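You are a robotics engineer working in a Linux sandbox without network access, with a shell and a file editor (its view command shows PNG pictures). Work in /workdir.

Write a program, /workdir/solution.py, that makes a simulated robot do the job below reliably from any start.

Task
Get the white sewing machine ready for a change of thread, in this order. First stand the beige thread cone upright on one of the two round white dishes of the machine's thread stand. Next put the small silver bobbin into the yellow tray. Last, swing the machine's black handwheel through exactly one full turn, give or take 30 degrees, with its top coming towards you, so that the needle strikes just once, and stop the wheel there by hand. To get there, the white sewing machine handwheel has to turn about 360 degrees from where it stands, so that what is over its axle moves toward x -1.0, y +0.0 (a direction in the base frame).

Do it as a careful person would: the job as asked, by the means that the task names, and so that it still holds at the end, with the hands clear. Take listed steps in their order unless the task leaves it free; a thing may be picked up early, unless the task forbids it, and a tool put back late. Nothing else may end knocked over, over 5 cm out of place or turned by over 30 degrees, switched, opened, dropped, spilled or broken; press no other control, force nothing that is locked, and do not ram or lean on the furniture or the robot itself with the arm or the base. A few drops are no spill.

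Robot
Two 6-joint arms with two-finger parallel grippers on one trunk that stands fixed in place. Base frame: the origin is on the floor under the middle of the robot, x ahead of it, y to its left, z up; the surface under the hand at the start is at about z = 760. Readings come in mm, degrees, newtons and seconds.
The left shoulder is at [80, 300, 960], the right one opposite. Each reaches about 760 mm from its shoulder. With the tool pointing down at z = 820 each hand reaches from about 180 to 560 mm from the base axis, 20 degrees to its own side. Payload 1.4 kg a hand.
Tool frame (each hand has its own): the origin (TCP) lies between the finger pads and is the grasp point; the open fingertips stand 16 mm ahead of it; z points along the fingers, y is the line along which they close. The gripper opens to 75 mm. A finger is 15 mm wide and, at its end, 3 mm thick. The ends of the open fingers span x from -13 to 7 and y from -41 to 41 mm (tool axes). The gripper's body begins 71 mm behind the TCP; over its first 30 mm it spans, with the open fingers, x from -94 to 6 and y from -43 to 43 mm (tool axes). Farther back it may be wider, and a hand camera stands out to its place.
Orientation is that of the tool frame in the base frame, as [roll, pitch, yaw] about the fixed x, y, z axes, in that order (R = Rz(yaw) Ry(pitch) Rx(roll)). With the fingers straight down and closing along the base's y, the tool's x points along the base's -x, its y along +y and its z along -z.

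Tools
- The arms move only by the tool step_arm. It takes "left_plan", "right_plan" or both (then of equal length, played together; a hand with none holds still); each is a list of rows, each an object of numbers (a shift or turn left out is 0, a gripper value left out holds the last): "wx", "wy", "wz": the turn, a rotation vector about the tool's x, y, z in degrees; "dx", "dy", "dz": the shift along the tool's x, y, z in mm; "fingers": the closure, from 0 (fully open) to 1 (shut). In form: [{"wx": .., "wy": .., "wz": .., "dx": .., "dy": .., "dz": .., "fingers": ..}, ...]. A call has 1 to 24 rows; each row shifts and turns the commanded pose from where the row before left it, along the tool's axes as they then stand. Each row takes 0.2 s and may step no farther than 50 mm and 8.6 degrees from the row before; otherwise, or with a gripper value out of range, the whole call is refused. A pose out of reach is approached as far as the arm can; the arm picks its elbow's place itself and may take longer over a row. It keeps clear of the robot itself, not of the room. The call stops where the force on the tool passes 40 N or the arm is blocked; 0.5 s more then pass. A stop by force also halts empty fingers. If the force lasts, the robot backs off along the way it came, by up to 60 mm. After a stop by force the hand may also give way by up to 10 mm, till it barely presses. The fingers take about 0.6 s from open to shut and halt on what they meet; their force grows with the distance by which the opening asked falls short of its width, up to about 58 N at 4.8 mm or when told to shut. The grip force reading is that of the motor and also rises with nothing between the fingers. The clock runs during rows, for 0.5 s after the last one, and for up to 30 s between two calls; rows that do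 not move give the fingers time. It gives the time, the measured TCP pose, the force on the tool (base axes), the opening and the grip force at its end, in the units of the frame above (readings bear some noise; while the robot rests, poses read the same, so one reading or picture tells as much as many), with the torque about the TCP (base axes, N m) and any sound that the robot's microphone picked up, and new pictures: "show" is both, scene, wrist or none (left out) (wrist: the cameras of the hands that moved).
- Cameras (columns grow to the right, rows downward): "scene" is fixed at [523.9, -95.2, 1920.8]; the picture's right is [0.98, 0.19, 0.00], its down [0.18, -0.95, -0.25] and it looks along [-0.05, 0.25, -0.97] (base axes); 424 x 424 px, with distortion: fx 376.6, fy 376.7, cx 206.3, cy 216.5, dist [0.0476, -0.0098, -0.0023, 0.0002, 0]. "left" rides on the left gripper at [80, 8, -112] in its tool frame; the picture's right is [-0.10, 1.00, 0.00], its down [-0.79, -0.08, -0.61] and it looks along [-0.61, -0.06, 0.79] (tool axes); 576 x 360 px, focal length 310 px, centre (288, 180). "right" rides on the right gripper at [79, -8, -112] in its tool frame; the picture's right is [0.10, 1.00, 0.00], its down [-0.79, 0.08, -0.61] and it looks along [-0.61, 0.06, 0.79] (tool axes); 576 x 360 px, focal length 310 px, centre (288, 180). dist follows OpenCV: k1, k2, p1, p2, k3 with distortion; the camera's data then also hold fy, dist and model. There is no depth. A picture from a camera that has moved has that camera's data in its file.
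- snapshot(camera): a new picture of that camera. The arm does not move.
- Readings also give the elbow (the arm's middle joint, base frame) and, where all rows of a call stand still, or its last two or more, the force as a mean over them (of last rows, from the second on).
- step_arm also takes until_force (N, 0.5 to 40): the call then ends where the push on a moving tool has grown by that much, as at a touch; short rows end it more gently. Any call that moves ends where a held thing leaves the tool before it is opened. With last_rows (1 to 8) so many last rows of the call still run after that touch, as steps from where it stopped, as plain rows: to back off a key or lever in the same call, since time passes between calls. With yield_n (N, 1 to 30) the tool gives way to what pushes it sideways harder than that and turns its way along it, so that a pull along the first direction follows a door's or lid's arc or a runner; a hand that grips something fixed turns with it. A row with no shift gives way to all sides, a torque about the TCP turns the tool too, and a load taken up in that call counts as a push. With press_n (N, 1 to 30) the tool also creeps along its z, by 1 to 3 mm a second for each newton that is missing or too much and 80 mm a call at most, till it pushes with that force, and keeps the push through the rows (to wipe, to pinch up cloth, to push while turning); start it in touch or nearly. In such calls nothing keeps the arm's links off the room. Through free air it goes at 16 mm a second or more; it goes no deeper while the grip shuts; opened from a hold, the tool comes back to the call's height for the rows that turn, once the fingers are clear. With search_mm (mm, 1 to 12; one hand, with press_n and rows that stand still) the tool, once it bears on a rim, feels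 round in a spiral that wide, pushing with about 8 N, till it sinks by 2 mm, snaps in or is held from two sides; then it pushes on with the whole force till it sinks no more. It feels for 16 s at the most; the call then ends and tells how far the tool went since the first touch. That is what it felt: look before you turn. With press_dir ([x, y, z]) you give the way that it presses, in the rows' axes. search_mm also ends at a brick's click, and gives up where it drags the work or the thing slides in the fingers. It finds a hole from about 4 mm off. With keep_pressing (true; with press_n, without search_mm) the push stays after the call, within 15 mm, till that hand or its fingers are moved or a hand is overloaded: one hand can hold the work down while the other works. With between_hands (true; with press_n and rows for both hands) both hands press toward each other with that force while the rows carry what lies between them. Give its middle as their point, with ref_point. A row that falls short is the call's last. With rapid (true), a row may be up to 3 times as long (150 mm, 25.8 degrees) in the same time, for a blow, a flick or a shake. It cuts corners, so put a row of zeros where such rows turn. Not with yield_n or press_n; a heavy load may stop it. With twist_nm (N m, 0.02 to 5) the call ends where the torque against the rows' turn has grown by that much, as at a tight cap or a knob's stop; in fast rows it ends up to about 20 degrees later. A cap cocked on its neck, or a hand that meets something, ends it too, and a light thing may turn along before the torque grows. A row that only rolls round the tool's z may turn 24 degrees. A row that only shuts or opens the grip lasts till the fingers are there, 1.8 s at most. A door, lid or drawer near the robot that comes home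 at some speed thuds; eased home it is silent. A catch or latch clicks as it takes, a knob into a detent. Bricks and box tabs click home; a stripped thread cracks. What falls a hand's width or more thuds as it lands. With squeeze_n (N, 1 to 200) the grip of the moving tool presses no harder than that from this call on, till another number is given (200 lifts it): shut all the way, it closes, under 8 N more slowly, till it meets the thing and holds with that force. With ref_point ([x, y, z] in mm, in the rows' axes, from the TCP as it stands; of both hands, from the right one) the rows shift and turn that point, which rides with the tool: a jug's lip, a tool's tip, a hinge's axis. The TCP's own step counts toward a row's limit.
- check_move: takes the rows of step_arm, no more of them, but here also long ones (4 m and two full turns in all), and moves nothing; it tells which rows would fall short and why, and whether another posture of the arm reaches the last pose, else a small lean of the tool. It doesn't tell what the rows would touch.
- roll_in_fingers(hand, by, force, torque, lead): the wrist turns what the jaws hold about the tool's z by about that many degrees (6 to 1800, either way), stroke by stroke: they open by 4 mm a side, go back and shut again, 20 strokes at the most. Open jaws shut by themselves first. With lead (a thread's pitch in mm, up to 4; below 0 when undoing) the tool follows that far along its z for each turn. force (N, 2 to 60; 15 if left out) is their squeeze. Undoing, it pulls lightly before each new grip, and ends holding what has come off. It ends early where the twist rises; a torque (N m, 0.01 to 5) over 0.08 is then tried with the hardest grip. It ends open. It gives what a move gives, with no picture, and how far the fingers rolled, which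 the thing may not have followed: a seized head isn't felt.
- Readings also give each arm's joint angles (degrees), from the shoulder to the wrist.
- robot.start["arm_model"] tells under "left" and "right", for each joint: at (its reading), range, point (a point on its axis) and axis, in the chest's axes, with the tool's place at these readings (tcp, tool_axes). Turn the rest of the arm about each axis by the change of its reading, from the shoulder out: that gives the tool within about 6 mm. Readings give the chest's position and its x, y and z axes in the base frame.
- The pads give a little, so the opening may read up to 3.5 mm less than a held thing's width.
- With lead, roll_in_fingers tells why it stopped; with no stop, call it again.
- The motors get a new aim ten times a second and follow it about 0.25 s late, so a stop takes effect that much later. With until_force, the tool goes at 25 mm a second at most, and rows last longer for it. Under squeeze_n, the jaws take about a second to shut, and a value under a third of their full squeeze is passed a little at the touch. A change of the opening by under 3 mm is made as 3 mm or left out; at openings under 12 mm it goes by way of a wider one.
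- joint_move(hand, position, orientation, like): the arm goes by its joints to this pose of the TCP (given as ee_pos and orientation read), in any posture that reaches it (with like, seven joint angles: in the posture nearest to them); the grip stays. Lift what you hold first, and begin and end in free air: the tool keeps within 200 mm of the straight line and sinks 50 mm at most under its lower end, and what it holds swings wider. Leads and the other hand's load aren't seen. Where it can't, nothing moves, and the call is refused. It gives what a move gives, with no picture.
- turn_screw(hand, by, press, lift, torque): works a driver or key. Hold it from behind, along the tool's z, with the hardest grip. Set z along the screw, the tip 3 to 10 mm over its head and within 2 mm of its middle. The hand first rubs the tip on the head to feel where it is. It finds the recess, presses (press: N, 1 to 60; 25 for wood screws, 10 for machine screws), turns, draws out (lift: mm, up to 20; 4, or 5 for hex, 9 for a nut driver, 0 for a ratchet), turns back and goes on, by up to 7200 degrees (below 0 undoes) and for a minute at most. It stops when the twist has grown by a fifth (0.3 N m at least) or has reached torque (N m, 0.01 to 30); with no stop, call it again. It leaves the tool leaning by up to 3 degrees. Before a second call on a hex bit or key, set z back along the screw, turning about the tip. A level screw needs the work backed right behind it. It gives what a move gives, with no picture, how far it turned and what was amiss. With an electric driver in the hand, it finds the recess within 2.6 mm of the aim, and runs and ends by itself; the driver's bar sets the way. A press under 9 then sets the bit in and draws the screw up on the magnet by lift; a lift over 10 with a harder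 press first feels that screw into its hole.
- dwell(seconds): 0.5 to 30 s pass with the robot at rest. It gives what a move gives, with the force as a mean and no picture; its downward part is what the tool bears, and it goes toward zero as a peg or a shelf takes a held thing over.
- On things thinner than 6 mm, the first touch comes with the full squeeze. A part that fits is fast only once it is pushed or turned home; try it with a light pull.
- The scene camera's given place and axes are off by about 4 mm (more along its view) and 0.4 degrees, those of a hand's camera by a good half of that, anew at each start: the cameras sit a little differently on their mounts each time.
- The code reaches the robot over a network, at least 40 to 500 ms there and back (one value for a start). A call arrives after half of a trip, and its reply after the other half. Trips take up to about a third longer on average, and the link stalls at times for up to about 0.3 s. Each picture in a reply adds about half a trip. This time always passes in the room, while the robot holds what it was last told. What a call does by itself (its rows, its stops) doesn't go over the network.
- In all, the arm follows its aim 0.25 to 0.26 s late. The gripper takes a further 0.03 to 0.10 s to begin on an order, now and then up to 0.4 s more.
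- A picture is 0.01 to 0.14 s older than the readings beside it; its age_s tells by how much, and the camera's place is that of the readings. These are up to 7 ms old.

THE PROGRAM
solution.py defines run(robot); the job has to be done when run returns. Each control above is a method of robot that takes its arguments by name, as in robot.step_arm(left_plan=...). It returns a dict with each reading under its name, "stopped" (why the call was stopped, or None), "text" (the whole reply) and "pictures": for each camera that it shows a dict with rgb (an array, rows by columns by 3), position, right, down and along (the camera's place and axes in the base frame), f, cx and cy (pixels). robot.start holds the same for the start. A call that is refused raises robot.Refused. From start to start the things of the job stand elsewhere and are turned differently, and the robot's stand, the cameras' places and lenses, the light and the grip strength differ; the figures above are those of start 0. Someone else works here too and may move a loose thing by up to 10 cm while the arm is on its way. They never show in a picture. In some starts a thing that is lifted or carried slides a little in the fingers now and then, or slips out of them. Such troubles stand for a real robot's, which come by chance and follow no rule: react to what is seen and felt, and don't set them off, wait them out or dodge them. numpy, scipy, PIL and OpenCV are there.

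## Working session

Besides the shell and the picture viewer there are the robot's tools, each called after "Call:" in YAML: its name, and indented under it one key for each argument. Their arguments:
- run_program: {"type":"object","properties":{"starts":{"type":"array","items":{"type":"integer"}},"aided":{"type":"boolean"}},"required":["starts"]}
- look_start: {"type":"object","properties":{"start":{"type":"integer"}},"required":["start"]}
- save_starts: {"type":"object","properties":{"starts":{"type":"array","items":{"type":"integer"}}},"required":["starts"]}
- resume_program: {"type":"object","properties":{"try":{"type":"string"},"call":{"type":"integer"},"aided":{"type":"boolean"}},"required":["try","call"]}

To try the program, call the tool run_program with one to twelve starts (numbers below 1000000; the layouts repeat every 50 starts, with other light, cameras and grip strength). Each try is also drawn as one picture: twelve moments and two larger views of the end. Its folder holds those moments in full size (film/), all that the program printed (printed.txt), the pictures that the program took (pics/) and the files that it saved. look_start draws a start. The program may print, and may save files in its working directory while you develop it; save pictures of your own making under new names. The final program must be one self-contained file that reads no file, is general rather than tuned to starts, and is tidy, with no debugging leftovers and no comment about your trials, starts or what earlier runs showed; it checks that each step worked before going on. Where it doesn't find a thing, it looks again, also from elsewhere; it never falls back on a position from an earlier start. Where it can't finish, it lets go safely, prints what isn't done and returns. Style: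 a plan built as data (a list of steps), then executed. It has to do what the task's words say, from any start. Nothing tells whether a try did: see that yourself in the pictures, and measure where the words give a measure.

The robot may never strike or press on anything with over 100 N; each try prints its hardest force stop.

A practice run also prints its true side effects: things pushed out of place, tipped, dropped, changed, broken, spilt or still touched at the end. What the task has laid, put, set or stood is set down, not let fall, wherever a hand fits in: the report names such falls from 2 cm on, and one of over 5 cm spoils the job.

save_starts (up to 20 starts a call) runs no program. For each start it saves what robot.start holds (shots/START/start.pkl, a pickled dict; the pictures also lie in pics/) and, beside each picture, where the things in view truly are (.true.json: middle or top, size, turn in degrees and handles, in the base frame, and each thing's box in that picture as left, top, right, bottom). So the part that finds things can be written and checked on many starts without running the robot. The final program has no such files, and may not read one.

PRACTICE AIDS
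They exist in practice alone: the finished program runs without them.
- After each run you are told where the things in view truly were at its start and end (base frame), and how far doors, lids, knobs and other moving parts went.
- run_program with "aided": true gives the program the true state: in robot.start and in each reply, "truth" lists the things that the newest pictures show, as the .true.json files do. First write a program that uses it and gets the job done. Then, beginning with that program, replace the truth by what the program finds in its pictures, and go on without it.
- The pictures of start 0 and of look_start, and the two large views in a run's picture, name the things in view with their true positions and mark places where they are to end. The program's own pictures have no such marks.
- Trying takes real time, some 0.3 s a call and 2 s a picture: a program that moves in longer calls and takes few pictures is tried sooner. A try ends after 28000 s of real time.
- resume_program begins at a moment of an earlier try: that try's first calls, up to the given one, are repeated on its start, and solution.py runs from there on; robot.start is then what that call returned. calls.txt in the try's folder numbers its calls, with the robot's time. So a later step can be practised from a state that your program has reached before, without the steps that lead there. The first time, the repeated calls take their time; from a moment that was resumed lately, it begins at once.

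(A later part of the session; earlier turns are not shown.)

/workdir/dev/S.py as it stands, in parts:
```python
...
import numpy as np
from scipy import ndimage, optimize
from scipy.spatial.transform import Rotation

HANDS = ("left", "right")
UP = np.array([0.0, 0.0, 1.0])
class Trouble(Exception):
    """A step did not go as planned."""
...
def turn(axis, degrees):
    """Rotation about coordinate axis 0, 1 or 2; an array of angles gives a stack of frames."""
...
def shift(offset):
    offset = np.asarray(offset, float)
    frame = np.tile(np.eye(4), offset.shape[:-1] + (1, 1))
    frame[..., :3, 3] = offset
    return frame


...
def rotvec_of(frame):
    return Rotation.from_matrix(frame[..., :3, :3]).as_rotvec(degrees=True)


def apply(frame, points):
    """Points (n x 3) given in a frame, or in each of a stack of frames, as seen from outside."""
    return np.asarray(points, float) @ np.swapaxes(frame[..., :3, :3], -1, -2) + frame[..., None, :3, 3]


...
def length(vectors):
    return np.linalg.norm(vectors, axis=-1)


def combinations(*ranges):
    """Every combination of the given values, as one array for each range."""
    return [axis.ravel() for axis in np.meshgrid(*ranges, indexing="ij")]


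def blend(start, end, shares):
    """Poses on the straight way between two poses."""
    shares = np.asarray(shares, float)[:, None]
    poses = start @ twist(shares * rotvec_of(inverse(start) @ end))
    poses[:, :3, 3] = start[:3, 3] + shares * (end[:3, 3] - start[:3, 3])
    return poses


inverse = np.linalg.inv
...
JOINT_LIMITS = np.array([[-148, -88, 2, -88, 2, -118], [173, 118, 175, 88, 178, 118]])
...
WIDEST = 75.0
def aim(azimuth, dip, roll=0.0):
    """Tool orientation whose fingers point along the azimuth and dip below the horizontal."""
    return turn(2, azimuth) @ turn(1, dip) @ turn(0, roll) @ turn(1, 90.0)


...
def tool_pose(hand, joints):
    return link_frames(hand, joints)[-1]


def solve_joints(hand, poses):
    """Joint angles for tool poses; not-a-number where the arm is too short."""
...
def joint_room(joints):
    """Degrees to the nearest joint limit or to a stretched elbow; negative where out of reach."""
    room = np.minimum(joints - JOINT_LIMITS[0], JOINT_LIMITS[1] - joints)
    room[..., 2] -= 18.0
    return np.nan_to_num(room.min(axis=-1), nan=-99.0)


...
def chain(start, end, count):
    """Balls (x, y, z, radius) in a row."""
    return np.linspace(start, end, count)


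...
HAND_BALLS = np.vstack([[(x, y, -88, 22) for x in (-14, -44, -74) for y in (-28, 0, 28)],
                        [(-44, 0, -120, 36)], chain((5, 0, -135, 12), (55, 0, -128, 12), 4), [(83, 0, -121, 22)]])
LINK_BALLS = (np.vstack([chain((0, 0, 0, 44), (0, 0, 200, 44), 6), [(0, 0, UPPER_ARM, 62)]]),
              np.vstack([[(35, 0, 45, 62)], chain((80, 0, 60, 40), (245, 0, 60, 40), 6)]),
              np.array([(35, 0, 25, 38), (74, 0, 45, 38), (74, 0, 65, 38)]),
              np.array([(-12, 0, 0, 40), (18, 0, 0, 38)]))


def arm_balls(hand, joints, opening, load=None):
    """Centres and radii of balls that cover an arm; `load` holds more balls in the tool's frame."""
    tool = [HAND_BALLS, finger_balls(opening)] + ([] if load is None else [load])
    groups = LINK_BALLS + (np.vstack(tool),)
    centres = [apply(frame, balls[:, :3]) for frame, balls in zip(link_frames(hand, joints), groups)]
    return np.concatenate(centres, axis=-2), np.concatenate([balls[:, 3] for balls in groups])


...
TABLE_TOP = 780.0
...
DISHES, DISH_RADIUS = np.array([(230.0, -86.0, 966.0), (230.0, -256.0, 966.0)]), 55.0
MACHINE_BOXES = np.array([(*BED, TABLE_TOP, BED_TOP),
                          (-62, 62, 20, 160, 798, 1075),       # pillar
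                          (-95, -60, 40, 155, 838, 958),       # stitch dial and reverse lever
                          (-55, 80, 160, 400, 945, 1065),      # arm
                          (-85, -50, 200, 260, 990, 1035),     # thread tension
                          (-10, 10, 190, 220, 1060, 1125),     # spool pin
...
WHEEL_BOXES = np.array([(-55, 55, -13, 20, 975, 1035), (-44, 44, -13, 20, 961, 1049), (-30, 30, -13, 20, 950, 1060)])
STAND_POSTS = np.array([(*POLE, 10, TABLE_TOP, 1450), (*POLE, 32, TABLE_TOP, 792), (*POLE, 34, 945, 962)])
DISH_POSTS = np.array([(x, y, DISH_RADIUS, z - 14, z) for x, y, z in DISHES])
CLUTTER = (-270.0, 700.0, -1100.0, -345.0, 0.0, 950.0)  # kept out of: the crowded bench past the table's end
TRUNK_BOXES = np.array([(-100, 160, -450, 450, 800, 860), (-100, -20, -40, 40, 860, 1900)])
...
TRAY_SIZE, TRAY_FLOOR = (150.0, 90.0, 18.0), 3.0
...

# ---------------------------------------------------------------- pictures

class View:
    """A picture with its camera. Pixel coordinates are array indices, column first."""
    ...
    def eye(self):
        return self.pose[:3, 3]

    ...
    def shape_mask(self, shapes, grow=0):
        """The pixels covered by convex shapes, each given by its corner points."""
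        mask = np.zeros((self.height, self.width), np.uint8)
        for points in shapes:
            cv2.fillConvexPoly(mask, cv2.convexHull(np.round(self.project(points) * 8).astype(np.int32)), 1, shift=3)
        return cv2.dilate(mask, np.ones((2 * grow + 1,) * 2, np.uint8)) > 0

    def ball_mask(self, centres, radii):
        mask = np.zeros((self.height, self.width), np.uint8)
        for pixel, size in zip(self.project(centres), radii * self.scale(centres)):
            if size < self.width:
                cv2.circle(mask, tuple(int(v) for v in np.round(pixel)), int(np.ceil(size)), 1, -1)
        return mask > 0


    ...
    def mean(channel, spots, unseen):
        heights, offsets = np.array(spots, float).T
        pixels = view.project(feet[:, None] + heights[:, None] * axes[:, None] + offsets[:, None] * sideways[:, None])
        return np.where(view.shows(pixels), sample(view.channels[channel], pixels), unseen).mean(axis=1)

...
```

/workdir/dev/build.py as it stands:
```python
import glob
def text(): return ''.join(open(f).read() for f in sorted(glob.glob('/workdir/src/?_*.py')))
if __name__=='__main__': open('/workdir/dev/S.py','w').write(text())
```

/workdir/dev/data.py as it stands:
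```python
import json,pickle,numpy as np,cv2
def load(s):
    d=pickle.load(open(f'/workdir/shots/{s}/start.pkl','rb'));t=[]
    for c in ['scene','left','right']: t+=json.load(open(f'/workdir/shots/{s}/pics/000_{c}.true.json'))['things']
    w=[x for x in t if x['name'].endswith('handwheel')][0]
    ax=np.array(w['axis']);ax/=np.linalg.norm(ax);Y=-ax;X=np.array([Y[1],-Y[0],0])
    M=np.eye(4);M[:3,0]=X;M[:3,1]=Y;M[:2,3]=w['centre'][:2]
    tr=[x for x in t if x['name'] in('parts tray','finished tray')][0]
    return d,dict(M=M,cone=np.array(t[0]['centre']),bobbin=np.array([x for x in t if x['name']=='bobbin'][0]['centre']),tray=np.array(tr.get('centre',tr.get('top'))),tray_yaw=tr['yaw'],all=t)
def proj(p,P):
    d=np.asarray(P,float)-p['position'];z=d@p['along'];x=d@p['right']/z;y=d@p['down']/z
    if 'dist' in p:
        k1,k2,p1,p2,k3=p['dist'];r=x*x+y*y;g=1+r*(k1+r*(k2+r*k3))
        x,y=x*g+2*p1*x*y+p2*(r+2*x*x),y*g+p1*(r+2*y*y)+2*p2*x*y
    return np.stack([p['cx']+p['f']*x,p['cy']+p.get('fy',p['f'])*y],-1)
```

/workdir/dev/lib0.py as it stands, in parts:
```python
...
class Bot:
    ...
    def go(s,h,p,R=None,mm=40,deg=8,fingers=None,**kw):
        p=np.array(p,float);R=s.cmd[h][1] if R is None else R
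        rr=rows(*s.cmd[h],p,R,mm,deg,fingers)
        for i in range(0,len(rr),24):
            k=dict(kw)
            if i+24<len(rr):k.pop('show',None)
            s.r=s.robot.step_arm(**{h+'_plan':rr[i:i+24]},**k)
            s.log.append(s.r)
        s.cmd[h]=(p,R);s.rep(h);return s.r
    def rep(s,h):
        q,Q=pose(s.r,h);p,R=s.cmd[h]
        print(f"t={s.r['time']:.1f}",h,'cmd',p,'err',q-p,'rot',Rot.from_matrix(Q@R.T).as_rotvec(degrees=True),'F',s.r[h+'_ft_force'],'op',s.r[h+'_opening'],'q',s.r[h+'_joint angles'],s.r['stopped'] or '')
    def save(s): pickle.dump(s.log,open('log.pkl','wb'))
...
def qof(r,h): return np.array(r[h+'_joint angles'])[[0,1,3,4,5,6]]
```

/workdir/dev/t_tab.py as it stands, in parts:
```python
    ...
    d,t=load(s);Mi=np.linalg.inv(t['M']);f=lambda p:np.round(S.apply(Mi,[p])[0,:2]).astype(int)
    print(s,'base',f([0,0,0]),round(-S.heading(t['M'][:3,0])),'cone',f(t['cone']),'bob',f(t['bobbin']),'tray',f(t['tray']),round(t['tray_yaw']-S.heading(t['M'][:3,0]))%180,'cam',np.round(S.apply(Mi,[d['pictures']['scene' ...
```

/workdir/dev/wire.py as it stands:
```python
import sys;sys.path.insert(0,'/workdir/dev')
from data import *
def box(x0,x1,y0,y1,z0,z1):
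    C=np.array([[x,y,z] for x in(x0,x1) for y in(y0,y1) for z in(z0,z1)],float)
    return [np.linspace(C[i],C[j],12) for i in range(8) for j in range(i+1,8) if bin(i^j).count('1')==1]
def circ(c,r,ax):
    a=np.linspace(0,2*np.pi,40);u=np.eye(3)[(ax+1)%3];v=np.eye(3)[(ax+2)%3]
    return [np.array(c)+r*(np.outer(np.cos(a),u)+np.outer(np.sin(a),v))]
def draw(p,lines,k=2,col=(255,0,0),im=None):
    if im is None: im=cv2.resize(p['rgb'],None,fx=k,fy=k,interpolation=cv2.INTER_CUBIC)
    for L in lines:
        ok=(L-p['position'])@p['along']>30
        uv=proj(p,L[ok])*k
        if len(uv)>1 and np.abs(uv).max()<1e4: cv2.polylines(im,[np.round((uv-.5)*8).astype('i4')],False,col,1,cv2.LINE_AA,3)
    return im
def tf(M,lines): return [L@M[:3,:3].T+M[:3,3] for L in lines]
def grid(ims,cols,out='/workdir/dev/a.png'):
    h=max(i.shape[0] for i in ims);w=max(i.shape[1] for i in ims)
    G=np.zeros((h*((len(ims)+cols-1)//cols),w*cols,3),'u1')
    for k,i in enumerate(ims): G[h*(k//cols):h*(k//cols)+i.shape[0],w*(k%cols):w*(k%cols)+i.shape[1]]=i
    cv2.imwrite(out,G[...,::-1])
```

View /workdir/dev/a.png

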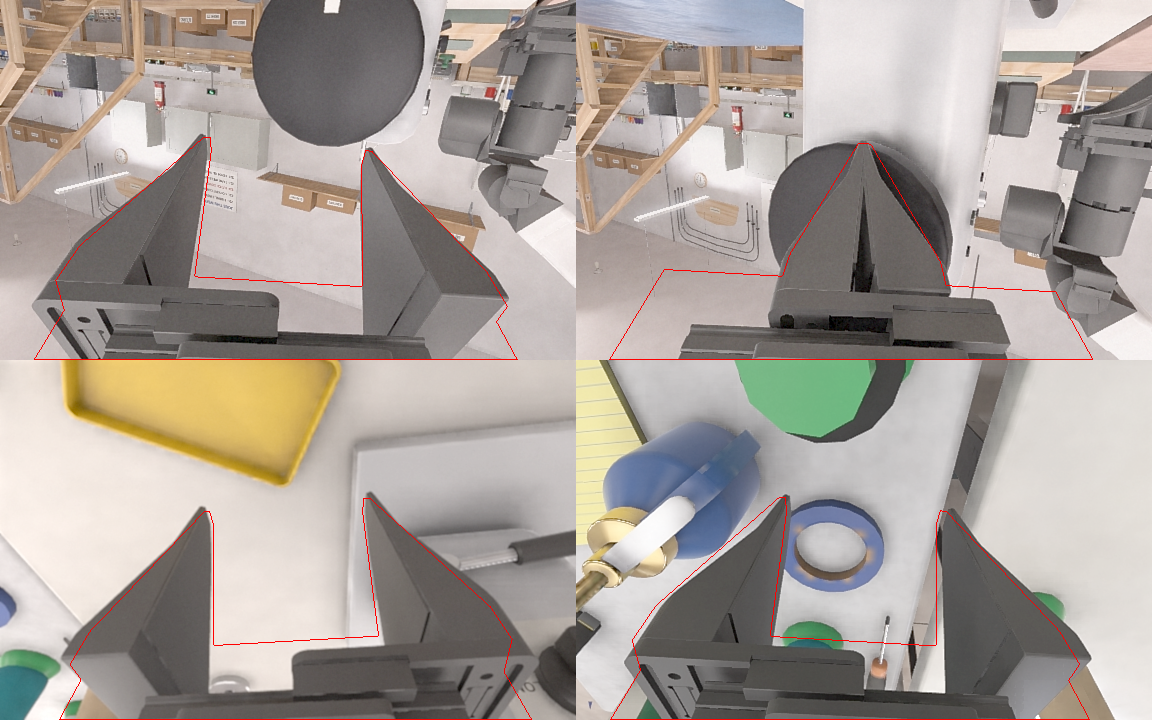

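```bash
cd /workdir && cat > src/e_room.py <<'E'


# ---------------------------------------------------------------- keeping clear of the room

ROOMY = 45.0  # the gap that a travelling arm likes to keep


def box_gaps(points, box):
    x, y, z = (np.abs(points[..., k] - (box[2 * k] + box[2 * k + 1]) / 2) - (box[2 * k + 1] - box[2 * k]) / 2
               for k in range(3))
    outside = np.sqrt(np.maximum(x, 0) ** 2 + np.maximum(y, 0) ** 2 + np.maximum(z, 0) ** 2)
    return outside + np.minimum(np.maximum(np.maximum(x, y), z), 0)


def post_gaps(points, post):
    x, y, radius, bottom, top = post
    out = np.hypot(points[..., 0] - x, points[..., 1] - y) - radius
    up = np.abs(points[..., 2] - (bottom + top) / 2) - (top - bottom) / 2
    return np.hypot(np.maximum(out, 0), np.maximum(up, 0)) + np.minimum(np.maximum(out, up), 0)


def ball_gaps(points, balls):
    """Gaps to a cluster of balls; far from it, those to one ball round them all."""
    middle = balls[:, :3].mean(axis=0)
    gaps = length(points - middle) - np.max(length(balls[:, :3] - middle) + balls[:, 3])
    near = gaps < 2 * ROOMY
    gaps[near] = (spatial.distance.cdist(points[near], balls[:, :3]) - balls[:, 3]).min(axis=1)
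    return gaps


class Room:
    """Named obstacles, each a gap function, a frame and the shapes that stand in that frame."""

    def __init__(self, machine):
        self.obstacles = {"table": (box_gaps, machine, [(-3000, 3000, -3000, 3000, 0, TABLE_TOP)]),
                          "bench": (box_gaps, machine, [CLUTTER]),
                          "machine": (box_gaps, machine, MACHINE_BOXES),
                          "wheel": (box_gaps, machine, WHEEL_BOXES),
                          "stand": (post_gaps, machine, STAND_POSTS),
                          "dishes": (post_gaps, machine, DISH_POSTS),
                          "trunk": (box_gaps, np.eye(4), TRUNK_BOXES)}

    def put_balls(self, name, *clusters):
        self.obstacles[name] = (ball_gaps, np.eye(4), [balls for balls in clusters if len(balls)])

    def put_box(self, name, frame, size):
        self.obstacles[name] = (box_gaps, frame, [(-size[0] / 2, size[0] / 2, -size[1] / 2, size[1] / 2, 0, size[2])])

    def remove(self, name):
        self.obstacles.pop(name, None)

    def gaps(self, hand, joints, opening, load=None, touching=()):
        """Each of the arm's balls' gap to the nearest obstacle. Fingers and load may touch the named ones."""
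        centres, radii = arm_balls(hand, joints, opening, load)
        nearest = np.full(centres.shape[:-1], np.inf)
        for name, (gaps_to, frame, shapes) in self.obstacles.items():
            if name != hand:
                counted = slice(BALLS_BEFORE_FINGERS if name in touching else None)
                points = apply(inverse(frame), centres[..., counted, :])
                for shape in shapes:
                    nearest[..., counted] = np.minimum(nearest[..., counted], gaps_to(points, shape))
        return nearest - radii

    def ease(self, hand, poses, opening, load=None, touching=()):
        """How comfortably the arm takes each row of poses: 1 with room to spare, 0 or less where it cannot."""
        joints = solve_joints(hand, poses)
        ease = np.minimum(joint_room(joints).min(axis=-1) / 18.0, 1.0)
        reachable = ease > 0
        gaps = self.gaps(hand, joints[reachable], opening, load, touching).min(axis=(-2, -1))
        ease[reachable] = np.minimum(ease[reachable], gaps / 35.0)
        return ease

    def route(self, hand, start, goal, opening, load=None):
        """A smooth path of joint angles that keeps clear, found by refining random bends of the straight one."""
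        shares = np.linspace(0, 1, 36)[:, None]
        straight = start + shares * (goal - start)
        bumps = np.hstack([special.comb(4, k) * shares ** k * (1 - shares) ** (4 - k) for k in (1, 2, 3)])
        ends = np.array([start, goal])
        end_gaps, end_centres = self.gaps(hand, ends, opening, load), arm_balls(hand, ends, opening, load)[0]

        def judge(bends):
            paths = straight + bumps @ bends
            centres, gaps = arm_balls(hand, paths, opening, load)[0], self.gaps(hand, paths, opening, load)
            wanted = np.minimum(ROOMY, np.minimum(*(end_gaps[k] + 0.3 * length(centres - end_centres[k]) for k in (0, 1))))
            lack = np.maximum(wanted - gaps, 0).max(axis=-1)
            strain = np.maximum(np.minimum(4.0, joint_room(ends).min()) - joint_room(paths), 0)
            travel = length(np.diff(centres, axis=1)).max(axis=-1).sum(axis=-1)
            costs = travel + 2.0 * (lack ** 2).mean(axis=1) ** 0.5 * 20 + 300.0 * strain.mean(axis=1)
            if load is not None:
                uprights = tool_pose(hand, paths)[..., 2, :3]
                costs += 600.0 * length(uprights - uprights[:, :1]).max(axis=1)
            clear = (gaps > np.minimum(0.4 * wanted, wanted - 4.0)).all(axis=(1, 2)) & (strain.max(axis=1) < 2)
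            return costs + 1000.0 * ~clear, clear, lack.max(axis=1)

        dice, best = np.random.default_rng(0), np.zeros((1, 3, 6))
        _, clear, lack = judge(best)
        for spread in (45.0, 90.0):
            if clear[0] and (lack[0] < 6 or spread > 45):
                break
            middle, spread = np.zeros((3, 6)), np.full((3, 6), spread) * (0.7, 0.7, 1, 1, 0.6, 0.3)
            for _ in range(10):
                bends = np.concatenate([best[:1], middle + spread * dice.standard_normal((90, 3, 6))])
                costs, clear, lack = judge(bends)
                order = np.argsort(costs)[:12]
                best, clear, lack = bends[order], clear[order], lack[order]
                middle, spread = best.mean(axis=0), 0.7 * best.std(axis=0) + 0.25 * spread
        if not clear[0]:
            raise Trouble(f"the {hand} arm has no clear way")
        return straight + bumps @ best[0]
E
cat > src/f_motion.py <<'E'


# ---------------------------------------------------------------- moving the arms

class Arm:
    """One arm. Its joints are springy, so it is told `target + trim` in order to reach the joint angles `target`."""

    def __init__(self, rig, hand):
        self.rig, self.hand = rig, hand
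        self.load = None
        self.restart()

    def restart(self):
        self.command, self.target, self.trim = self.pose, self.joints, np.zeros(6)

    def reading(self, name):
        return self.rig.readings[f"{self.hand}_{name}"]

    @property
    def joints(self):
        return np.array(self.reading("joint angles"))[[0, 1, 3, 4, 5, 6]]

    @property
    def pose(self):
        roll, pitch, yaw = self.reading("orientation")
        return shift(self.reading("ee_pos")) @ turn(2, yaw) @ turn(1, pitch) @ turn(0, roll)

    @property
    def opening(self):
        return self.reading("opening")

    @property
    def aimed(self):
        return tool_pose(self.hand, self.target)

    def balls(self):
        return np.column_stack(arm_balls(self.hand, self.joints, self.opening, self.load))

    def step(self, rows, **options):
        reply = self.rig.call("step_arm", **{f"{self.hand}_plan": rows}, **options)
        if reply["stopped"] or "out of reach" in reply["text"]:
            self.restart()
            raise Trouble(reply["stopped"] or f"the {self.hand} arm fell short")

    def play(self, commands, pace):
        """Go through a path of commanded joint angles in rows of about `pace` mm, starting and ending softly."""
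        commands = np.clip(commands, JOINT_LIMITS[0] + 1.0, JOINT_LIMITS[1] - 1.0)
        commands = np.vstack([solve_joints(self.hand, self.command), commands])
        commands = commands[np.isfinite(commands).all(axis=1)]
        poses = tool_pose(self.hand, commands)
        hops = inverse(poses[:-1]) @ poses[1:]
        run = np.append(0, np.cumsum(np.maximum(length(hops[:, :3, 3]), 6.0 * length(rotvec_of(hops))) + 1e-6))
        shares = np.linspace(0, 1, int(1.3 * run[-1] / pace) + 2)[1:]
        marks = run[-1] * (shares + np.sin(np.pi * shares / 2) ** 2) / 2
        poses = tool_pose(self.hand, np.column_stack([np.interp(marks, run, column) for column in commands.T]))
        for first in range(0, len(poses), 24):
            batch = poses[first:first + 24]
            hops = inverse(np.concatenate([self.command[None], batch[:-1]])) @ batch
            self.command = batch[-1]
            self.step([dict(zip(("dx", "dy", "dz", "wx", "wy", "wz"), map(float, row)))
                       for row in np.hstack([hops[:, :3, 3], rotvec_of(hops)])])

    def follow(self, path, pace):
        if not (joint_room(path) > -15).all():
            raise Trouble(f"the {self.hand} arm cannot reach")
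        self.target = path[-1]
        self.play(path + self.trim, pace)

    def travel(self, pose):
        """Go to a pose by a way that keeps clear of everything."""
        goal = solve_joints(self.hand, pose)
        if joint_room(goal) < 0:
            raise Trouble(f"the {self.hand} arm cannot reach")
        if self.load is None:
            self.trim = np.zeros(6)
        self.follow(self.rig.room_now().route(self.hand, self.target, goal, self.opening, self.load), 34.0)

    def slide(self, pose, pace=12.0):
        """Go to a pose in a straight line."""
        self.follow(solve_joints(self.hand, blend(self.aimed, pose, np.linspace(0, 1, 12))), pace)

    def settle(self, tolerance=2.0):
        """Make up for friction and sag till the tool is where it is meant to be."""
        for _ in range(4):
            miss = inverse(self.aimed) @ self.pose
            if length(miss[:3, 3]) < tolerance and length(rotvec_of(miss)) < 2.0:
                return
            self.trim = np.clip(self.trim + 0.8 * (self.target - self.joints), -8.0, 8.0)
            self.follow(self.target[None], 8.0)

    def relax(self):
        """Aim at where the tool is, so that it neither pushes nor bears anything."""
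        self.target, self.trim = self.joints, np.zeros(6)
        self.follow(self.target[None], 8.0)

    def fingers(self, opening, squeeze=200.0):
        self.step([{"fingers": 1.0 - opening / WIDEST}], squeeze_n=squeeze)
        self.step([{}])


class Rig:
    """The robot: its arms, its cameras, its newest readings and the room round it."""

    def __init__(self, robot):
        self.robot, self.readings = robot, robot.start
        self.arms = {hand: Arm(self, hand) for hand in HANDS}
        self.room = None
        self.camera_fix = np.eye(4)

    def call(self, control, **arguments):
        reply = getattr(self.robot, control)(**arguments)
        self.readings = {**self.readings, **reply}
        return reply

    def room_now(self):
        for hand, arm in self.arms.items():
            balls = arm.balls()
            self.room.put_balls(hand, *np.array_split(balls, 8))
        return self.room

    def look(self, camera):
        """A new picture in which whatever the robot itself hides is marked as covered."""
        view = View(self.call("snapshot", camera=camera)["pictures"][camera])
        if camera == "scene":
            view.pose = view.pose @ self.camera_fix
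        for hand, arm in self.arms.items():
            if hand == camera:
                view.covered |= view.shape_mask([apply(arm.pose, shape) for shape in gripper_shapes(arm.opening)], 8)
            else:
                view.covered |= view.ball_mask(*arm_balls(hand, arm.joints, arm.opening))
        return view
E
python - <<'E'
import re
p='/workdir/src/a_arm.py';s=open(p).read()
s=s.replace("from scipy import ndimage, optimize\n","from scipy import ndimage, spatial, special\n")
s=s.replace('''def arm_balls(''','''BALLS_BEFORE_FINGERS = len(np.vstack(LINK_BALLS + (HAND_BALLS,)))


def gripper_shapes(opening):
    """The fingers and the gripper's body as convex shapes in the tool's frame."""
    finger = np.array([(2, 0, 16), (-6, 0, 16), (2, 3, 16), (-6, 3, 16), (6, 0, -50), (-60, 0, -55), (6, 22, -55),
                       (-30, 32, -62), (6, 26, -66), (6, 0, -66)]) + (0, opening / 2, 0)
    body = np.column_stack(combinations((-94, 8), (-52, 52), (-101, -68)))
    return finger, finger * (1, -1, 1), body


def arm_balls(''')
s=s.replace("np.array([(-12, 0, 0, 40), (18, 0, 0, 38)]))\n\n\nBALLS","np.array([(-12, 0, 0, 40), (18, 0, 0, 38)]))\nBALLS")
open(p,'w').write(s)
E
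python dev/build.py && cat > dev/t_reach.py <<'E'
import sys,time;sys.path[:0]=['/workdir/dev']
from wire import *
from S import *
import lib0
np.set_printoptions(precision=2,suppress=True,linewidth=170)
worst=0
for s in range(50):
    d,t=load(s);M=t['M'];room=Room(M);t0=time.time()
    for h in HANDS: worst=max(worst,length(tool_pose(h,lib0.qof(d,h))[:3,3]-d[h+'_ee_pos']))
    out=''
    cone=np.array([*t['cone'][:2],780])
    for h in HANDS:
        az=np.arange(-130,131,10.)
        best=[]
        for dip in (15,25,30,35,45):
            def poses(foot,lift): 
                g=shift(foot+85*UP)@aim(az,dip)@shift([0,0,6]);back=turn(2,az)[:,:3,0]
                return np.stack([shift(-b*back+u*UP)@g for b,u in lift],1)
            e1=room.ease(h,poses(cone,[(0,0),(80,0),(0,25)]),75)
            e2=np.array([room.ease(h,poses(D,[(0,0),(80,0),(0,40)]),75) for D in apply(M,DISHES)])
            best.append((min(e1.max(),e2.max()),dip,e1.max(),az[e1.argmax()],e2.max(1)))
        b=max(best,key=lambda x:x[0]);out+=' | %s cone %s'%(h[0],np.array([x[0] for x in best]).clip(0))
        # bobbin
        az,dip,roll=combinations(np.arange(-180,180,15.),(45,55,65,75,90),(0,))
        def top(p): 
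            g=shift([p[0],p[1],783])@aim(az,dip,roll)@shift([0,0,-16]);return np.stack([g,shift(50*UP)@g],1)
        e=np.minimum(*[room.ease(h,top(p),60,touching=('table',)).reshape(-1,5).max(0) for p in (t['bobbin'],t['tray'])])
        out+=' bob %s'%e.clip(0)
    print(s,out)
print(worst)
E
python dev/t_reach.py
```

```text
0  | l cone [0. 0. 0. 0. 0.] bob [0.55 1.   1.   1.   1.  ] | r cone [0. 0. 0. 0. 0.] bob [0.24 0.65 0.   0.   0.  ]
1  | l cone [0. 0. 0. 0. 0.] bob [0.55 0.62 0.75 0.58 0.83] | r cone [0.36 0.   0.   0.   0.  ] bob [0.55 1.   0.88 0.   0.  ]
2  | l cone [0. 0. 0. 0. 0.] bob [0.37 0.72 0.88 1.   1.  ] | r cone [0.36 0.   0.   0.   0.  ] bob [0.55 1.   1.   1.   1.  ]
3  | l cone [0. 0. 0. 0. 0.] bob [0.55 1.   1.   0.97 1.  ] | r cone [0. 0. 0. 0. 0.] bob [0.55 0.86 0.   0.   0.  ]
4  | l cone [0. 0. 0. 0. 0.] bob [0.55 1.   1.   0.83 0.69] | r cone [0. 0. 0. 0. 0.] bob [0.55 1.   1.   0.49 0.25]
5  | l cone [0. 0. 0. 0. 0.] bob [0.36 0.39 0.52 0.86 0.53] | r cone [0.36 0.   0.   0.   0.  ] bob [0.55 1.   1.   0.14 0.13]
6  | l cone [0. 0. 0. 0. 0.] bob [0.55 1.   0.   0.   0.  ] | r cone [0. 0. 0. 0. 0.] bob [0.55 1.   1.   1.   0.73]
7  | l cone [0. 0. 0. 0. 0.] bob [0.4  0.53 0.75 1.   1.  ] | r cone [0.36 0.   0.   0.   0.  ] bob [0.55 1.   1.   1.   0.68]
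8  | l cone [0. 0. 0. 0. 0.] bob [0.55 0.69 0.   0.   0.  ] | r cone [0. 0. 0. 0. 0.] bob [0. 0. 0. 0. 0.]
9  | l cone [0. 0. 0. 0. 0.] bob [0.55 1.   1.   1.   1.  ] | r cone [0. 0. 0. 0. 0.] bob [0.55 1.   1.   1.   0.88]
10  | l cone [0. 0. 0. 0. 0.] bob [0.55 1.   1.   1.   0.54] | r cone [0. 0. 0. 0. 0.] bob [0.55 1.   1.   0.16 1.  ]
11  | l cone [0. 0. 0. 0. 0.] bob [0.55 1.   1.   0.87 0.18] | r cone [0. 0. 0. 0. 0.] bob [0.55 1.   1.   1.   1.  ]
12  | l cone [0. 0. 0. 0. 0.] bob [0.55 0.73 0.79 0.6  0.8 ] | r cone [0.36 0.   0.   0.   0.  ] bob [0.55 0.96 0.96 0.   0.  ]
13  | l cone [0. 0. 0. 0. 0.] bob [0.23 0.44 0.71 0.   0.  ] | r cone [0.36 0.   0.   0.   0.  ] bob [0.55 0.58 0.71 0.56 0.35]
14  | l cone [0. 0. 0. 0. 0.] bob [0.26 0.61 1.   0.97 1.  ] | r cone [0.36 0.   0.   0.   0.  ] bob [0.55 1.   1.   0.97 0.78]
15  | l cone [0. 0. 0. 0. 0.] bob [0.55 0.96 0.57 0.   0.  ] | r cone [0.36 0.   0.   0.   0.  ] bob [0.55 0.86 0.96 1.   1.  ]
16  | l cone [0. 0. 0. 0. 0.] bob [0.55 1.   1.   0.84 1.  ] | r cone [0. 0. 0. 0. 0.] bob [0. 0. 0. 0. 0.]
17  | l cone [0. 0. 0. 0. 0.] bob [0.55 0.87 1.   0.   0.  ] | r cone [0. 0. 0. 0. 0.] bob [0.55 0.87 1.   0.59 0.87]
18  | l cone [0. 0. 0. 0. 0.] bob [0.08 0.44 0.72 0.83 0.84] | r cone [0.36 0.   0.   0.   0.  ] bob [0.04 0.47 0.74 0.85 0.87]
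19  | l cone [0. 0. 0. 0. 0.] bob [0.55 1.   1.   0.98 0.6 ] | r cone [0. 0. 0. 0. 0.] bob [0.55 1.   1.   0.97 1.  ]
20  | l cone [0. 0. 0. 0. 0.] bob [0.17 0.59 1.   0.69 1.  ] | r cone [0.36 0.   0.   0.   0.  ] bob [0.55 0.91 1.   0.96 0.18]
21  | l cone [0. 0. 0. 0. 0.] bob [0.5  0.77 1.   1.   1.  ] | r cone [0.36 0.   0.   0.   0.  ] bob [0.55 1.   1.   1.   1.  ]
22  | l cone [0. 0. 0. 0. 0.] bob [0.55 1.   1.   0.82 1.  ] | r cone [0. 0. 0. 0. 0.] bob [0. 0. 0. 0. 0.]
23  | l cone [0. 0. 0. 0. 0.] bob [0.55 0.97 1.   1.   1.  ] | r cone [0.36 0.   0.   0.   0.  ] bob [0.55 1.   1.   1.   1.  ]
24  | l cone [0. 0. 0. 0. 0.] bob [0.55 0.78 0.92 0.27 0.46] | r cone [0. 0. 0. 0. 0.] bob [0. 0. 0. 0. 0.]
25  | l cone [0. 0. 0. 0. 0.] bob [0.55 1.   1.   0.72 1.  ] | r cone [0. 0. 0. 0. 0.] bob [0.55 0.   0.   0.   0.  ]
26  | l cone [0. 0. 0. 0. 0.] bob [0.4  0.58 0.71 0.57 1.  ] | r cone [0.36 0.   0.   0.   0.  ] bob [0.55 0.99 0.81 0.45 0.72]
27  | l cone [0. 0. 0. 0. 0.] bob [0.55 1.   0.   0.   0.  ] | r cone [0. 0. 0. 0. 0.] bob [0.55 1.   1.   0.8  1.  ]
28  | l cone [0. 0. 0. 0. 0.] bob [0.55 0.98 1.   0.   0.  ] | r cone [0. 0. 0. 0. 0.] bob [0.55 0.98 0.94 0.   0.  ]
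29  | l cone [0. 0. 0. 0. 0.] bob [0.11 0.5  0.77 0.83 0.78] | r cone [0.36 0.   0.   0.   0.  ] bob [0.55 0.81 0.77 0.77 1.  ]
30  | l cone [0. 0. 0. 0. 0.] bob [0.55 0.97 1.   1.   1.  ] | r cone [0.36 0.   0.   0.   0.  ] bob [0.55 1.   1.   1.   1.  ]
31  | l cone [0. 0. 0. 0. 0.] bob [0.55 1.   1.   0.   0.  ] | r cone [0. 0. 0. 0. 0.] bob [0. 0. 0. 0. 0.]
32  | l cone [0. 0. 0. 0. 0.] bob [0.15 0.47 0.96 0.73 1.  ] | r cone [0.36 0.   0.   0.   0.  ] bob [0.55 0.88 0.99 0.73 0.14]
33  | l cone [0. 0. 0. 0. 0.] bob [0.55 1.   1.   0.   0.  ] | r cone [0. 0. 0. 0. 0.] bob [0.55 1.   1.   1.   1.  ]
34  | l cone [0. 0. 0. 0. 0.] bob [0.5  0.47 0.66 0.76 0.93] | r cone [0.36 0.   0.   0.   0.  ] bob [0.55 1.   1.   0.   0.  ]
35  | l cone [0. 0. 0. 0. 0.] bob [0.55 1.   1.   1.   1.  ] | r cone [0. 0. 0. 0. 0.] bob [0.55 1.   1.   0.   0.  ]
36  | l cone [0. 0. 0. 0. 0.] bob [0.55 0.84 0.99 1.   1.  ] | r cone [0.36 0.   0.   0.   0.  ] bob [0.55 1.   1.   1.   1.  ]
37  | l cone [0. 0. 0. 0. 0.] bob [0.55 1.   1.   1.   1.  ] | r cone [0. 0. 0. 0. 0.] bob [0.55 1.   1.   1.   0.8 ]
38  | l cone [0. 0. 0. 0. 0.] bob [0.55 0.   0.   0.   0.  ] | r cone [0. 0. 0. 0. 0.] bob [0. 0. 0. 0. 0.]
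39  | l cone [0. 0. 0. 0. 0.] bob [0.36 0.51 0.83 0.67 1.  ] | r cone [0.36 0.   0.   0.   0.  ] bob [0.53 1.   0.76 0.52 0.39]
40  | l cone [0. 0. 0. 0. 0.] bob [0.55 0.94 0.   0.   0.  ] | r cone [0. 0. 0. 0. 0.] bob [0.55 1.   1.   0.92 1.  ]
41  | l cone [0. 0. 0. 0. 0.] bob [0.55 1.   1.   0.84 1.  ] | r cone [0. 0. 0. 0. 0.] bob [0.27 0.65 0.84 0.   0.  ]
42  | l cone [0. 0. 0. 0. 0.] bob [0.55 1.   1.   0.95 1.  ] | r cone [0. 0. 0. 0. 0.] bob [0. 0. 0. 0. 0.]
43  | l cone [0. 0. 0. 0. 0.] bob [0.55 0.94 1.   1.   0.31] | r cone [0. 0. 0. 0. 0.] bob [0.55 1.   1.   1.   1.  ]
44  | l cone [0. 0. 0. 0. 0.] bob [0.39 0.61 0.78 1.   1.  ] | r cone [0.36 0.   0.   0.   0.  ] bob [0.55 1.   1.   1.   0.77]
45  | l cone [0. 0. 0. 0. 0.] bob [0.55 1.   0.   0.   0.  ] | r cone [0. 0. 0. 0. 0.] bob [0. 0. 0. 0. 0.]
46  | l cone [0. 0. 0. 0. 0.] bob [0.26 0.46 0.73 1.   1.  ] | r cone [0.36 0.   0.   0.   0.  ] bob [0.55 1.   1.   0.61 0.65]
47  | l cone [0. 0. 0. 0. 0.] bob [0.55 0.73 0.68 0.79 0.16] | r cone [0. 0. 0. 0. 0.] bob [0.55 1.   0.28 0.   0.42]
48  | l cone [0. 0. 0. 0. 0.] bob [0.55 0.99 1.   1.   1.  ] | r cone [0.36 0.   0.   0.   0.  ] bob [0.55 1.   1.   0.56 0.81]
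49  | l cone [0. 0. 0. 0. 0.] bob [0. 0. 0. 0. 0.] | r cone [0. 0. 0. 0. 0.] bob [0. 0. 0. 0. 0.]
0.6747587499843446
```

```bash
cd /workdir && cat > dev/t_r2.py <<'E'
import sys,time;sys.path[:0]=['/workdir/dev']
from wire import *
from S import *
np.set_printoptions(precision=0,suppress=True,linewidth=170)
for s,h in ((10,'right'),(1,'right'),(0,'left'),(3,'left'),(3,'right'),(8,'right'),(49,'right'),(6,'right')):
  d,t=load(s);M=t['M'];room=Room(M)
  D=apply(M,DISHES);print(s,h,D.ravel())
  for k in (0,1):
    best=[]
    for dip in (0,10,20,30,40):
        az=np.arange(-90,91,5.)
        g=shift(D[k]+85*UP)@aim(az,dip)@shift([0,0,0]);q=solve_joints(h,g);r=joint_room(q);i=r.argmax()
        best.append((dip,az[i],r[i],q[i],room.gaps(h,q[i],75).min() if r[i]>-50 else 0))
    for b in best:
        if b[2]>-50: print('   ',k,*b)
E
python dev/t_r2.py
```

```text
10 right [ 765.  -35.  966.  765. -205.  966.]
    0 0 20.0 10.0652540199899 [21. 67. 30. -7. 91.  0.] 8.222693554340907
    1 0 10.0 42.09882680831163 [  7.  50.  62. -22.  87.   0.] 26.81761139725665
    1 10 10.0 26.823816022833498 [ 7. 53. 47.  0. 87. -1.] 26.53039741574542
1 right [ 715.   15.  966.  715. -155.  966.]
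    0 0 25.0 33.408622297715524 [ 26.  55.  53. -18.  91.   0.] 3.8259972255265744
    0 10 25.0 12.687209365317372 [26. 61. 33.  7. 91.  0.] 3.6119086675480325
    1 0 20.0 58.72292641567581 [ 10.  40.  79. -29.  80.   0.] 28.087949965976016
    1 10 10.0 49.068512678141886 [13. 40. 69. -9. 93.  1.] 26.530397415745433
    1 20 10.0 30.618296164518036 [13. 46. 51. 13. 93.  1.] 26.25180199544191
0 left [765. 265. 966. 765.  95. 966.]
    0 0 -5.0 44.89464086373253 [  2.  48.  65. -23.  87.   0.] 25.652607112999682
    0 10 -5.0 30.63953847054762 [ 2. 51. 51. -2. 87. -0.] 25.13775218880994
    1 0 -15.0 28.433743123248647 [ 17.  57.  48. -16.  92.   0.] 13.121149714423645
    1 10 -15.0 -4.659837743998267 [17. 69. 15. 15. 92.  0.] 12.219894322835543
3 left [765. 165. 966. 765.  -5. 966.]
    0 0 -10.0 38.720893026366085 [ 11.  52.  59. -20.  91.   0.] 6.02212408583884
    0 10 -10.0 21.872789175090084 [11. 56. 42.  2. 91.  0.] 26.530397415745377
3 right [765. 165. 966. 765.  -5. 966.]
8 right [ 799. -283.  966.  679. -404.  966.]
    0 0 0.0 24.795996214326834 [  2.  59.  45. -14.  92.   0.] -34.0
    1 0 15.0 55.002293186939674 [-18.  34.  89. -33.  57.   0.] -34.0
    1 10 -10.0 65.94867465804134 [ -9.  30.  86. -16.  91.   0.] -34.0
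    1 20 -10.0 52.09992753766336 [-9. 33. 72.  5. 91.  0.] -34.0
    1 30 -10.0 30.90207358331464 [-9. 41. 51. 28. 91.  0.] -34.0
49 right [ 465. -765.  966.  295. -765.  966.]
    0 0 -25.0 53.5539773500819 [-57.  32.  93. -34.  58.   0.] -34.0
    0 10 -40.0 68.4022481730042 [-52.  28.  89. -16.  78.  -2.] -34.0
    0 20 -50.0 56.19164797575057 [-49.  31.  76.   3.  91.   0.] -34.0
    0 30 -50.0 36.77757839239986 [-49.  38.  57.  25.  91.   1.] -34.0
    1 0 -30.0 41.40148713022013 [-77.  17. 115. -42.  43.   0.] -34.0
    1 10 -35.0 48.02454114772658 [-74.  13. 109. -19.  52.  -8.] -34.0
    1 20 -40.0 56.93097722754176 [-71.  13. 100.   0.  61. -12.] -34.0
    1 30 -80.0 68.07903882171912 [-58.  16.  89.  17. 109.  11.] -34.0
    1 40 -65.0 54.231913374847124 [-63.  21.  75.  34.  92.   1.] -34.0
6 right [ 765. -135.  966.  765. -305.  966.]
    0 0 15.0 35.05065500543836 [ 13.  54.  55. -19.  88.   0.] 13.121149714423453
    0 10 15.0 15.809262445980409 [13. 59. 36.  5. 88. -0.] 12.219894322835628
    1 0 0.0 45.38461181771268 [ -1.  48.  65. -23.  89.   0.] 23.41753967382953
    1 10 0.0 31.286271586521593 [-1. 51. 51. -2. 89. -0.] 23.094453236081662
```

```bash
cd /workdir && python - <<'E'
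p='/workdir/src/a_arm.py';s=open(p).read()
s=s.replace("chain((0, 0, 0, 44), (0, 0, 200, 44), 6)","chain((0, 0, 0, 44), (0, 0, 200, 44), 6)")
s=s.replace("[(83, 0, -121, 22)]])","[(88, -9, -118, 23), (88, 9, -118, 23)]])")
s=s.replace("BALLS_BEFORE_FINGERS =","SHOULDER_BALLS = 4\nBALLS_BEFORE_FINGERS =")
open(p,'w').write(s)
p='/workdir/src/e_room.py';s=open(p).read()
s=s.replace("counted = slice(BALLS_BEFORE_FINGERS if name in touching else None)","counted = slice(SHOULDER_BALLS, BALLS_BEFORE_FINGERS if name in touching else None)")
s=s.replace("nearest = np.full(centres.shape[:-1], np.inf)","nearest = np.full(centres.shape[:-1], 999.0)")
open(p,'w').write(s)
E
python dev/build.py && cat > dev/t_reach.py <<'E'
import sys,time;sys.path[:0]=['/workdir/dev']
from wire import *
from S import *
import lib0
np.set_printoptions(precision=2,suppress=True,linewidth=170)
for s in range(50):
    d,t=load(s);M=t['M'];room=Room(M);t0=time.time()
    room.put_box('tray',shift([*t['tray'][:2],780])@turn(2,t['tray_yaw']),TRAY_SIZE)
    out=''
    cone=np.array([*t['cone'][:2],780])
    for h in HANDS:
        az=np.arange(-130,131,10.)
        best=[]
        for dip in (5,10,15,20,25):
            def poses(foot,lift): 
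                g=shift(foot+112*UP)@aim(az,dip)@shift([0,0,4]);back=turn(2,az)[:,:3,0]
                return np.stack([shift(-b*back+u*UP)@g for b,u in lift],1)
            e1=room.ease(h,poses(cone,[(0,0),(80,25),(0,25)]),75)
            e2=np.array([room.ease(h,poses(D,[(0,0),(80,20),(0,30)]),75) for D in apply(M,DISHES)])
            best.append((min(e1.max(),e2.max()),e1.max(),e2.max(),az[e1.argmax()]))
        best=np.array(best)
        if best[:,2].max()>0: out+=' | %s pick %s place %s az %s'%(h[0],best[:,1].clip(0),best[:,2].clip(0),best[:,3])
    print(s,out)
E
python dev/t_reach.py
```

```text
0  | l pick [0.32 0.63 0.96 1.   1.  ] place [0.63 0.   0.   0.   0.  ] az [-10. -20. -40. -40. -40.]
1  | l pick [0.32 0.63 0.96 1.   1.  ] place [0.18 0.   0.   0.   0.  ] az [-20. -50. -50. -50. -50.] | r pick [0.32 0.63 0.96 1.   1.  ] place [0.8  0.9  0.75 0.   0.  ] az [-30. -20. -20. -40. -30.]
2  | l pick [0.32 0.63 0.96 1.   1.  ] place [0.18 0.   0.   0.   0.  ] az [-10.   0.   0.  20. -40.] | r pick [0.32 0.45 0.66 0.93 1.  ] place [0.8  0.9  0.75 0.   0.  ] az [-10. -10. -10. -10. -30.]
3  | l pick [0.32 0.63 0.96 1.   1.  ] place [0.18 0.   0.   0.   0.  ] az [-50.   0. -30. -50. -50.]
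4  | r pick [0.32 0.63 0.96 1.   1.  ] place [0.73 0.   0.   0.   0.  ] az [-10. -30. -30. -30. -30.]
5  | l pick [0.32 0.63 0.96 1.   1.  ] place [0.18 0.   0.   0.   0.  ] az [-30. -20.  10. -10. -10.] | r pick [0.32 0.63 0.96 1.   1.  ] place [0.8  0.9  0.75 0.   0.  ] az [-10.  30.  20. -10. -10.]
6  | r pick [0.32 0.63 0.96 1.   1.  ] place [0.73 0.03 0.   0.   0.  ] az [50. 70. 70. 60. 60.]
7  | l pick [0.32 0.63 0.96 1.   1.  ] place [0.18 0.   0.   0.   0.  ] az [  0. -10. -40. -40. -40.] | r pick [0.32 0.63 0.96 1.   1.  ] place [0.8  0.9  0.75 0.   0.  ] az [-30. -10. -20. -30. -30.]
8  | r pick [0.32 0.63 0.96 1.   1.  ] place [0.82 1.   1.   1.   0.98] az [80. 60. 10. 10. 20.]
9  | r pick [0.32 0.63 0.85 0.87 0.73] place [0.73 0.   0.   0.   0.  ] az [70. 70. 90. 90. 80.]
10  | r pick [0.32 0.63 0.96 1.   1.  ] place [0.73 0.   0.   0.   0.  ] az [ 20. -20. -20. -20. -20.]
11  | r pick [0.32 0.63 0.96 1.   1.  ] place [0.73 0.   0.   0.   0.  ] az [-40. -20. -40. -40. -40.]
12  | l pick [0.32 0.63 0.8  0.98 1.  ] place [0.18 0.   0.   0.   0.  ] az [-10.  10.  10.  20.  30.] | r pick [0.32 0.63 0.8  1.   0.96] place [0.8  0.9  0.75 0.   0.  ] az [10. 10. 10. 60. 50.]
13  | r pick [0.32 0.63 0.96 1.   1.  ] place [0.8  0.9  0.8  0.47 0.  ] az [ 10. -20. -20. -20. -20.]
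14  | l pick [0.32 0.63 0.96 1.   1.  ] place [0.18 0.   0.   0.   0.  ] az [-40. -40. -20. -40. -40.] | r pick [0.32 0.63 0.96 1.   1.  ] place [0.8  0.9  0.75 0.   0.  ] az [-20. -20. -10. -30. -30.]
15  | r pick [0.28 0.56 0.65 0.72 0.82] place [0.8  0.8  0.75 0.6  0.  ] az [-30. -30. -30. -30.  50.]
16  | l pick [0.32 0.63 0.96 1.   1.  ] place [0.63 0.   0.   0.   0.  ] az [20. 30. 20. 20. 10.]
17  | r pick [0.32 0.63 0.8  0.77 0.74] place [0.73 0.   0.   0.   0.  ] az [60. 70. 80. 80. 80.]
18  | l pick [0.32 0.63 0.96 1.   1.  ] place [0.18 0.   0.   0.   0.  ] az [-30. -20. -30. -40. -40.] | r pick [0.32 0.63 0.96 1.   1.  ] place [0.8  0.9  0.75 0.   0.  ] az [-20. -30. -30. -30. -30.]
19  | r pick [0.32 0.63 0.96 1.   1.  ] place [0.73 0.   0.   0.   0.  ] az [-30. -20. -20. -20. -20.]
20  | l pick [0.32 0.63 0.96 1.   1.  ] place [0.18 0.   0.   0.   0.  ] az [ 10. -20. -10. -20. -20.] | r pick [0.32 0.63 0.96 1.   1.  ] place [0.8  0.9  0.75 0.   0.  ] az [ 10. -20. -10. -20. -20.]
21  | l pick [0. 0. 0. 0. 0.] place [0.18 0.   0.   0.   0.  ] az [ -30.   30.   40. -100.   40.] | r pick [0.32 0.63 0.79 0.8  0.8 ] place [0.8  0.9  0.75 0.   0.  ] az [80. 80. 90. 90. 90.]
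22  | l pick [0.32 0.63 0.96 1.   1.  ] place [0.63 0.   0.   0.   0.  ] az [-30. -30.  10. -40. -40.]
23  | l pick [0.32 0.63 0.96 0.98 0.99] place [0.18 0.   0.   0.   0.  ] az [-10. -20. -50. -50. -50.] | r pick [0.32 0.63 0.88 0.89 0.9 ] place [0.8  0.9  0.75 0.   0.  ] az [-10. -40. -40. -40. -40.]
24  | l pick [0.32 0.63 0.79 0.91 0.9 ] place [0.63 0.   0.   0.   0.  ] az [50. 50. 50. 60. 60.]
25  | l pick [0.32 0.63 0.96 1.   1.  ] place [0.18 0.   0.   0.   0.  ] az [ 20. -30. -20. -20. -30.]
26  | l pick [0.32 0.63 0.96 1.   1.  ] place [0.18 0.   0.   0.   0.  ] az [-10. -30. -20. -20. -20.] | r pick [0.32 0.63 0.96 1.   1.  ] place [0.8  0.9  0.75 0.   0.  ] az [-20.   0. -10. -10. -10.]
27  | r pick [0.32 0.63 0.96 1.   1.  ] place [0.73 0.03 0.   0.   0.  ] az [-30. -10.   0. -20. -20.]
28  | r pick [0.32 0.63 0.69 0.78 0.79] place [0.73 0.   0.   0.   0.  ] az [-50. -40. -40. -50. -50.]
29  | l pick [0.   0.07 0.02 0.   0.  ] place [0.18 0.   0.   0.   0.  ] az [40. 40. 40. 40. 40.] | r pick [0.32 0.63 0.85 0.85 0.83] place [0.8  0.9  0.75 0.   0.  ] az [80. 70. 80. 80. 80.]
30  | l pick [0.32 0.63 0.96 1.   1.  ] place [0.18 0.   0.   0.   0.  ] az [-50. -40. -40. -40. -40.] | r pick [0.32 0.63 0.96 1.   1.  ] place [0.8  0.9  0.75 0.   0.  ] az [-30. -20. -30. -30. -30.]
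31  | r pick [0.32 0.58 0.96 1.   1.  ] place [0.82 1.   1.   1.   0.98] az [-50. -50. -40. -60. -60.]
32  | l pick [0.32 0.63 0.96 1.   1.  ] place [0.18 0.   0.   0.   0.  ] az [30.  0. 20. 20. 20.] | r pick [0.32 0.63 0.96 1.   1.  ] place [0.8  0.9  0.75 0.   0.  ] az [40. 20. 30. 20. 20.]
33  | r pick [0.32 0.63 0.96 1.   1.  ] place [0.73 0.   0.   0.   0.  ] az [30. 60. 40. 50. 50.]
34  | l pick [0. 0. 0. 0. 0.] place [0.18 0.   0.   0.   0.  ] az [40. 40. 40. 40. 40.] | r pick [0.32 0.63 0.8  0.8  0.81] place [0.8  0.9  0.75 0.   0.  ] az [90. 80. 90. 90. 90.]
35  | r pick [0.32 0.63 0.96 1.   1.  ] place [0.73 0.   0.   0.   0.  ] az [ 10. -20. -20. -20. -10.]
36  | l pick [0.32 0.63 0.96 1.   1.  ] place [0.18 0.   0.   0.   0.  ] az [20.  0. 10. 10. 10.] | r pick [0.32 0.63 0.96 1.   1.  ] place [0.8  0.9  0.75 0.   0.  ] az [ 0. 10. 10. 10. 10.]
37  | r pick [0.32 0.63 0.96 1.   1.  ] place [0.73 0.   0.   0.   0.  ] az [ 20.   0. -20. -20. -20.]
38  | r pick [0.32 0.63 0.96 1.   1.  ] place [0.82 1.   1.   1.   0.98] az [-50. -40. -20. -50. -50.]
39  | l pick [0.32 0.63 0.96 1.   1.  ] place [0.18 0.   0.   0.   0.  ] az [-10. -30. -50. -50. -50.] | r pick [0.32 0.63 0.96 1.   1.  ] place [0.8  0.9  0.75 0.   0.  ] az [-30. -20. -30. -30. -30.]
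40  | r pick [0.32 0.63 0.96 1.   1.  ] place [0.73 0.03 0.   0.   0.  ] az [-30. -30. -30. -30. -30.]
41  | l pick [0.32 0.63 0.88 1.   1.  ] place [0.18 0.   0.   0.   0.  ] az [30. 40. 40. 50. 50.]
42  | l pick [0.32 0.57 0.73 0.7  0.63] place [0.18 0.   0.   0.   0.  ] az [30. 40. 50. 50. 50.]
43  | r pick [0.32 0.63 0.96 1.   1.  ] place [0.73 0.   0.   0.   0.  ] az [-20. -30. -20. -30. -30.]
44  | l pick [0.32 0.63 0.96 1.   1.  ] place [0.18 0.   0.   0.   0.  ] az [-10.  10.   0.   0.   0.] | r pick [0.32 0.63 0.96 1.   1.  ] place [0.8  0.9  0.75 0.   0.  ] az [20. 20. 10.  0.  0.]
45  | r pick [0.32 0.63 0.96 0.99 0.91] place [0.82 1.   1.   1.   0.98] az [-20.   0.  10.  10.  10.]
46  | l pick [0.32 0.63 0.96 1.   1.  ] place [0.18 0.   0.   0.   0.  ] az [-20.  20. -10. -10. -10.] | r pick [0.32 0.63 0.96 1.   1.  ] place [0.8  0.9  0.75 0.   0.  ] az [ 20.   0. -10. -10. -10.]
47  | r pick [0.32 0.63 0.96 1.   1.  ] place [0.73 0.   0.   0.   0.  ] az [-30. -40. -30. -40. -40.]
48  | l pick [0.32 0.63 0.96 1.   1.  ] place [0.18 0.   0.   0.   0.  ] az [  0.   0.   0. -10. -20.] | r pick [0.32 0.63 0.96 1.   1.  ] place [0.8  0.9  0.75 0.   0.  ] az [  0.   0.  10. -10. -20.]
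49  | r pick [0.32 0.63 0.91 0.92 0.9 ] place [0.8 1.  1.  1.  1. ] az [-40.  10.  10.  10.   0.]
```

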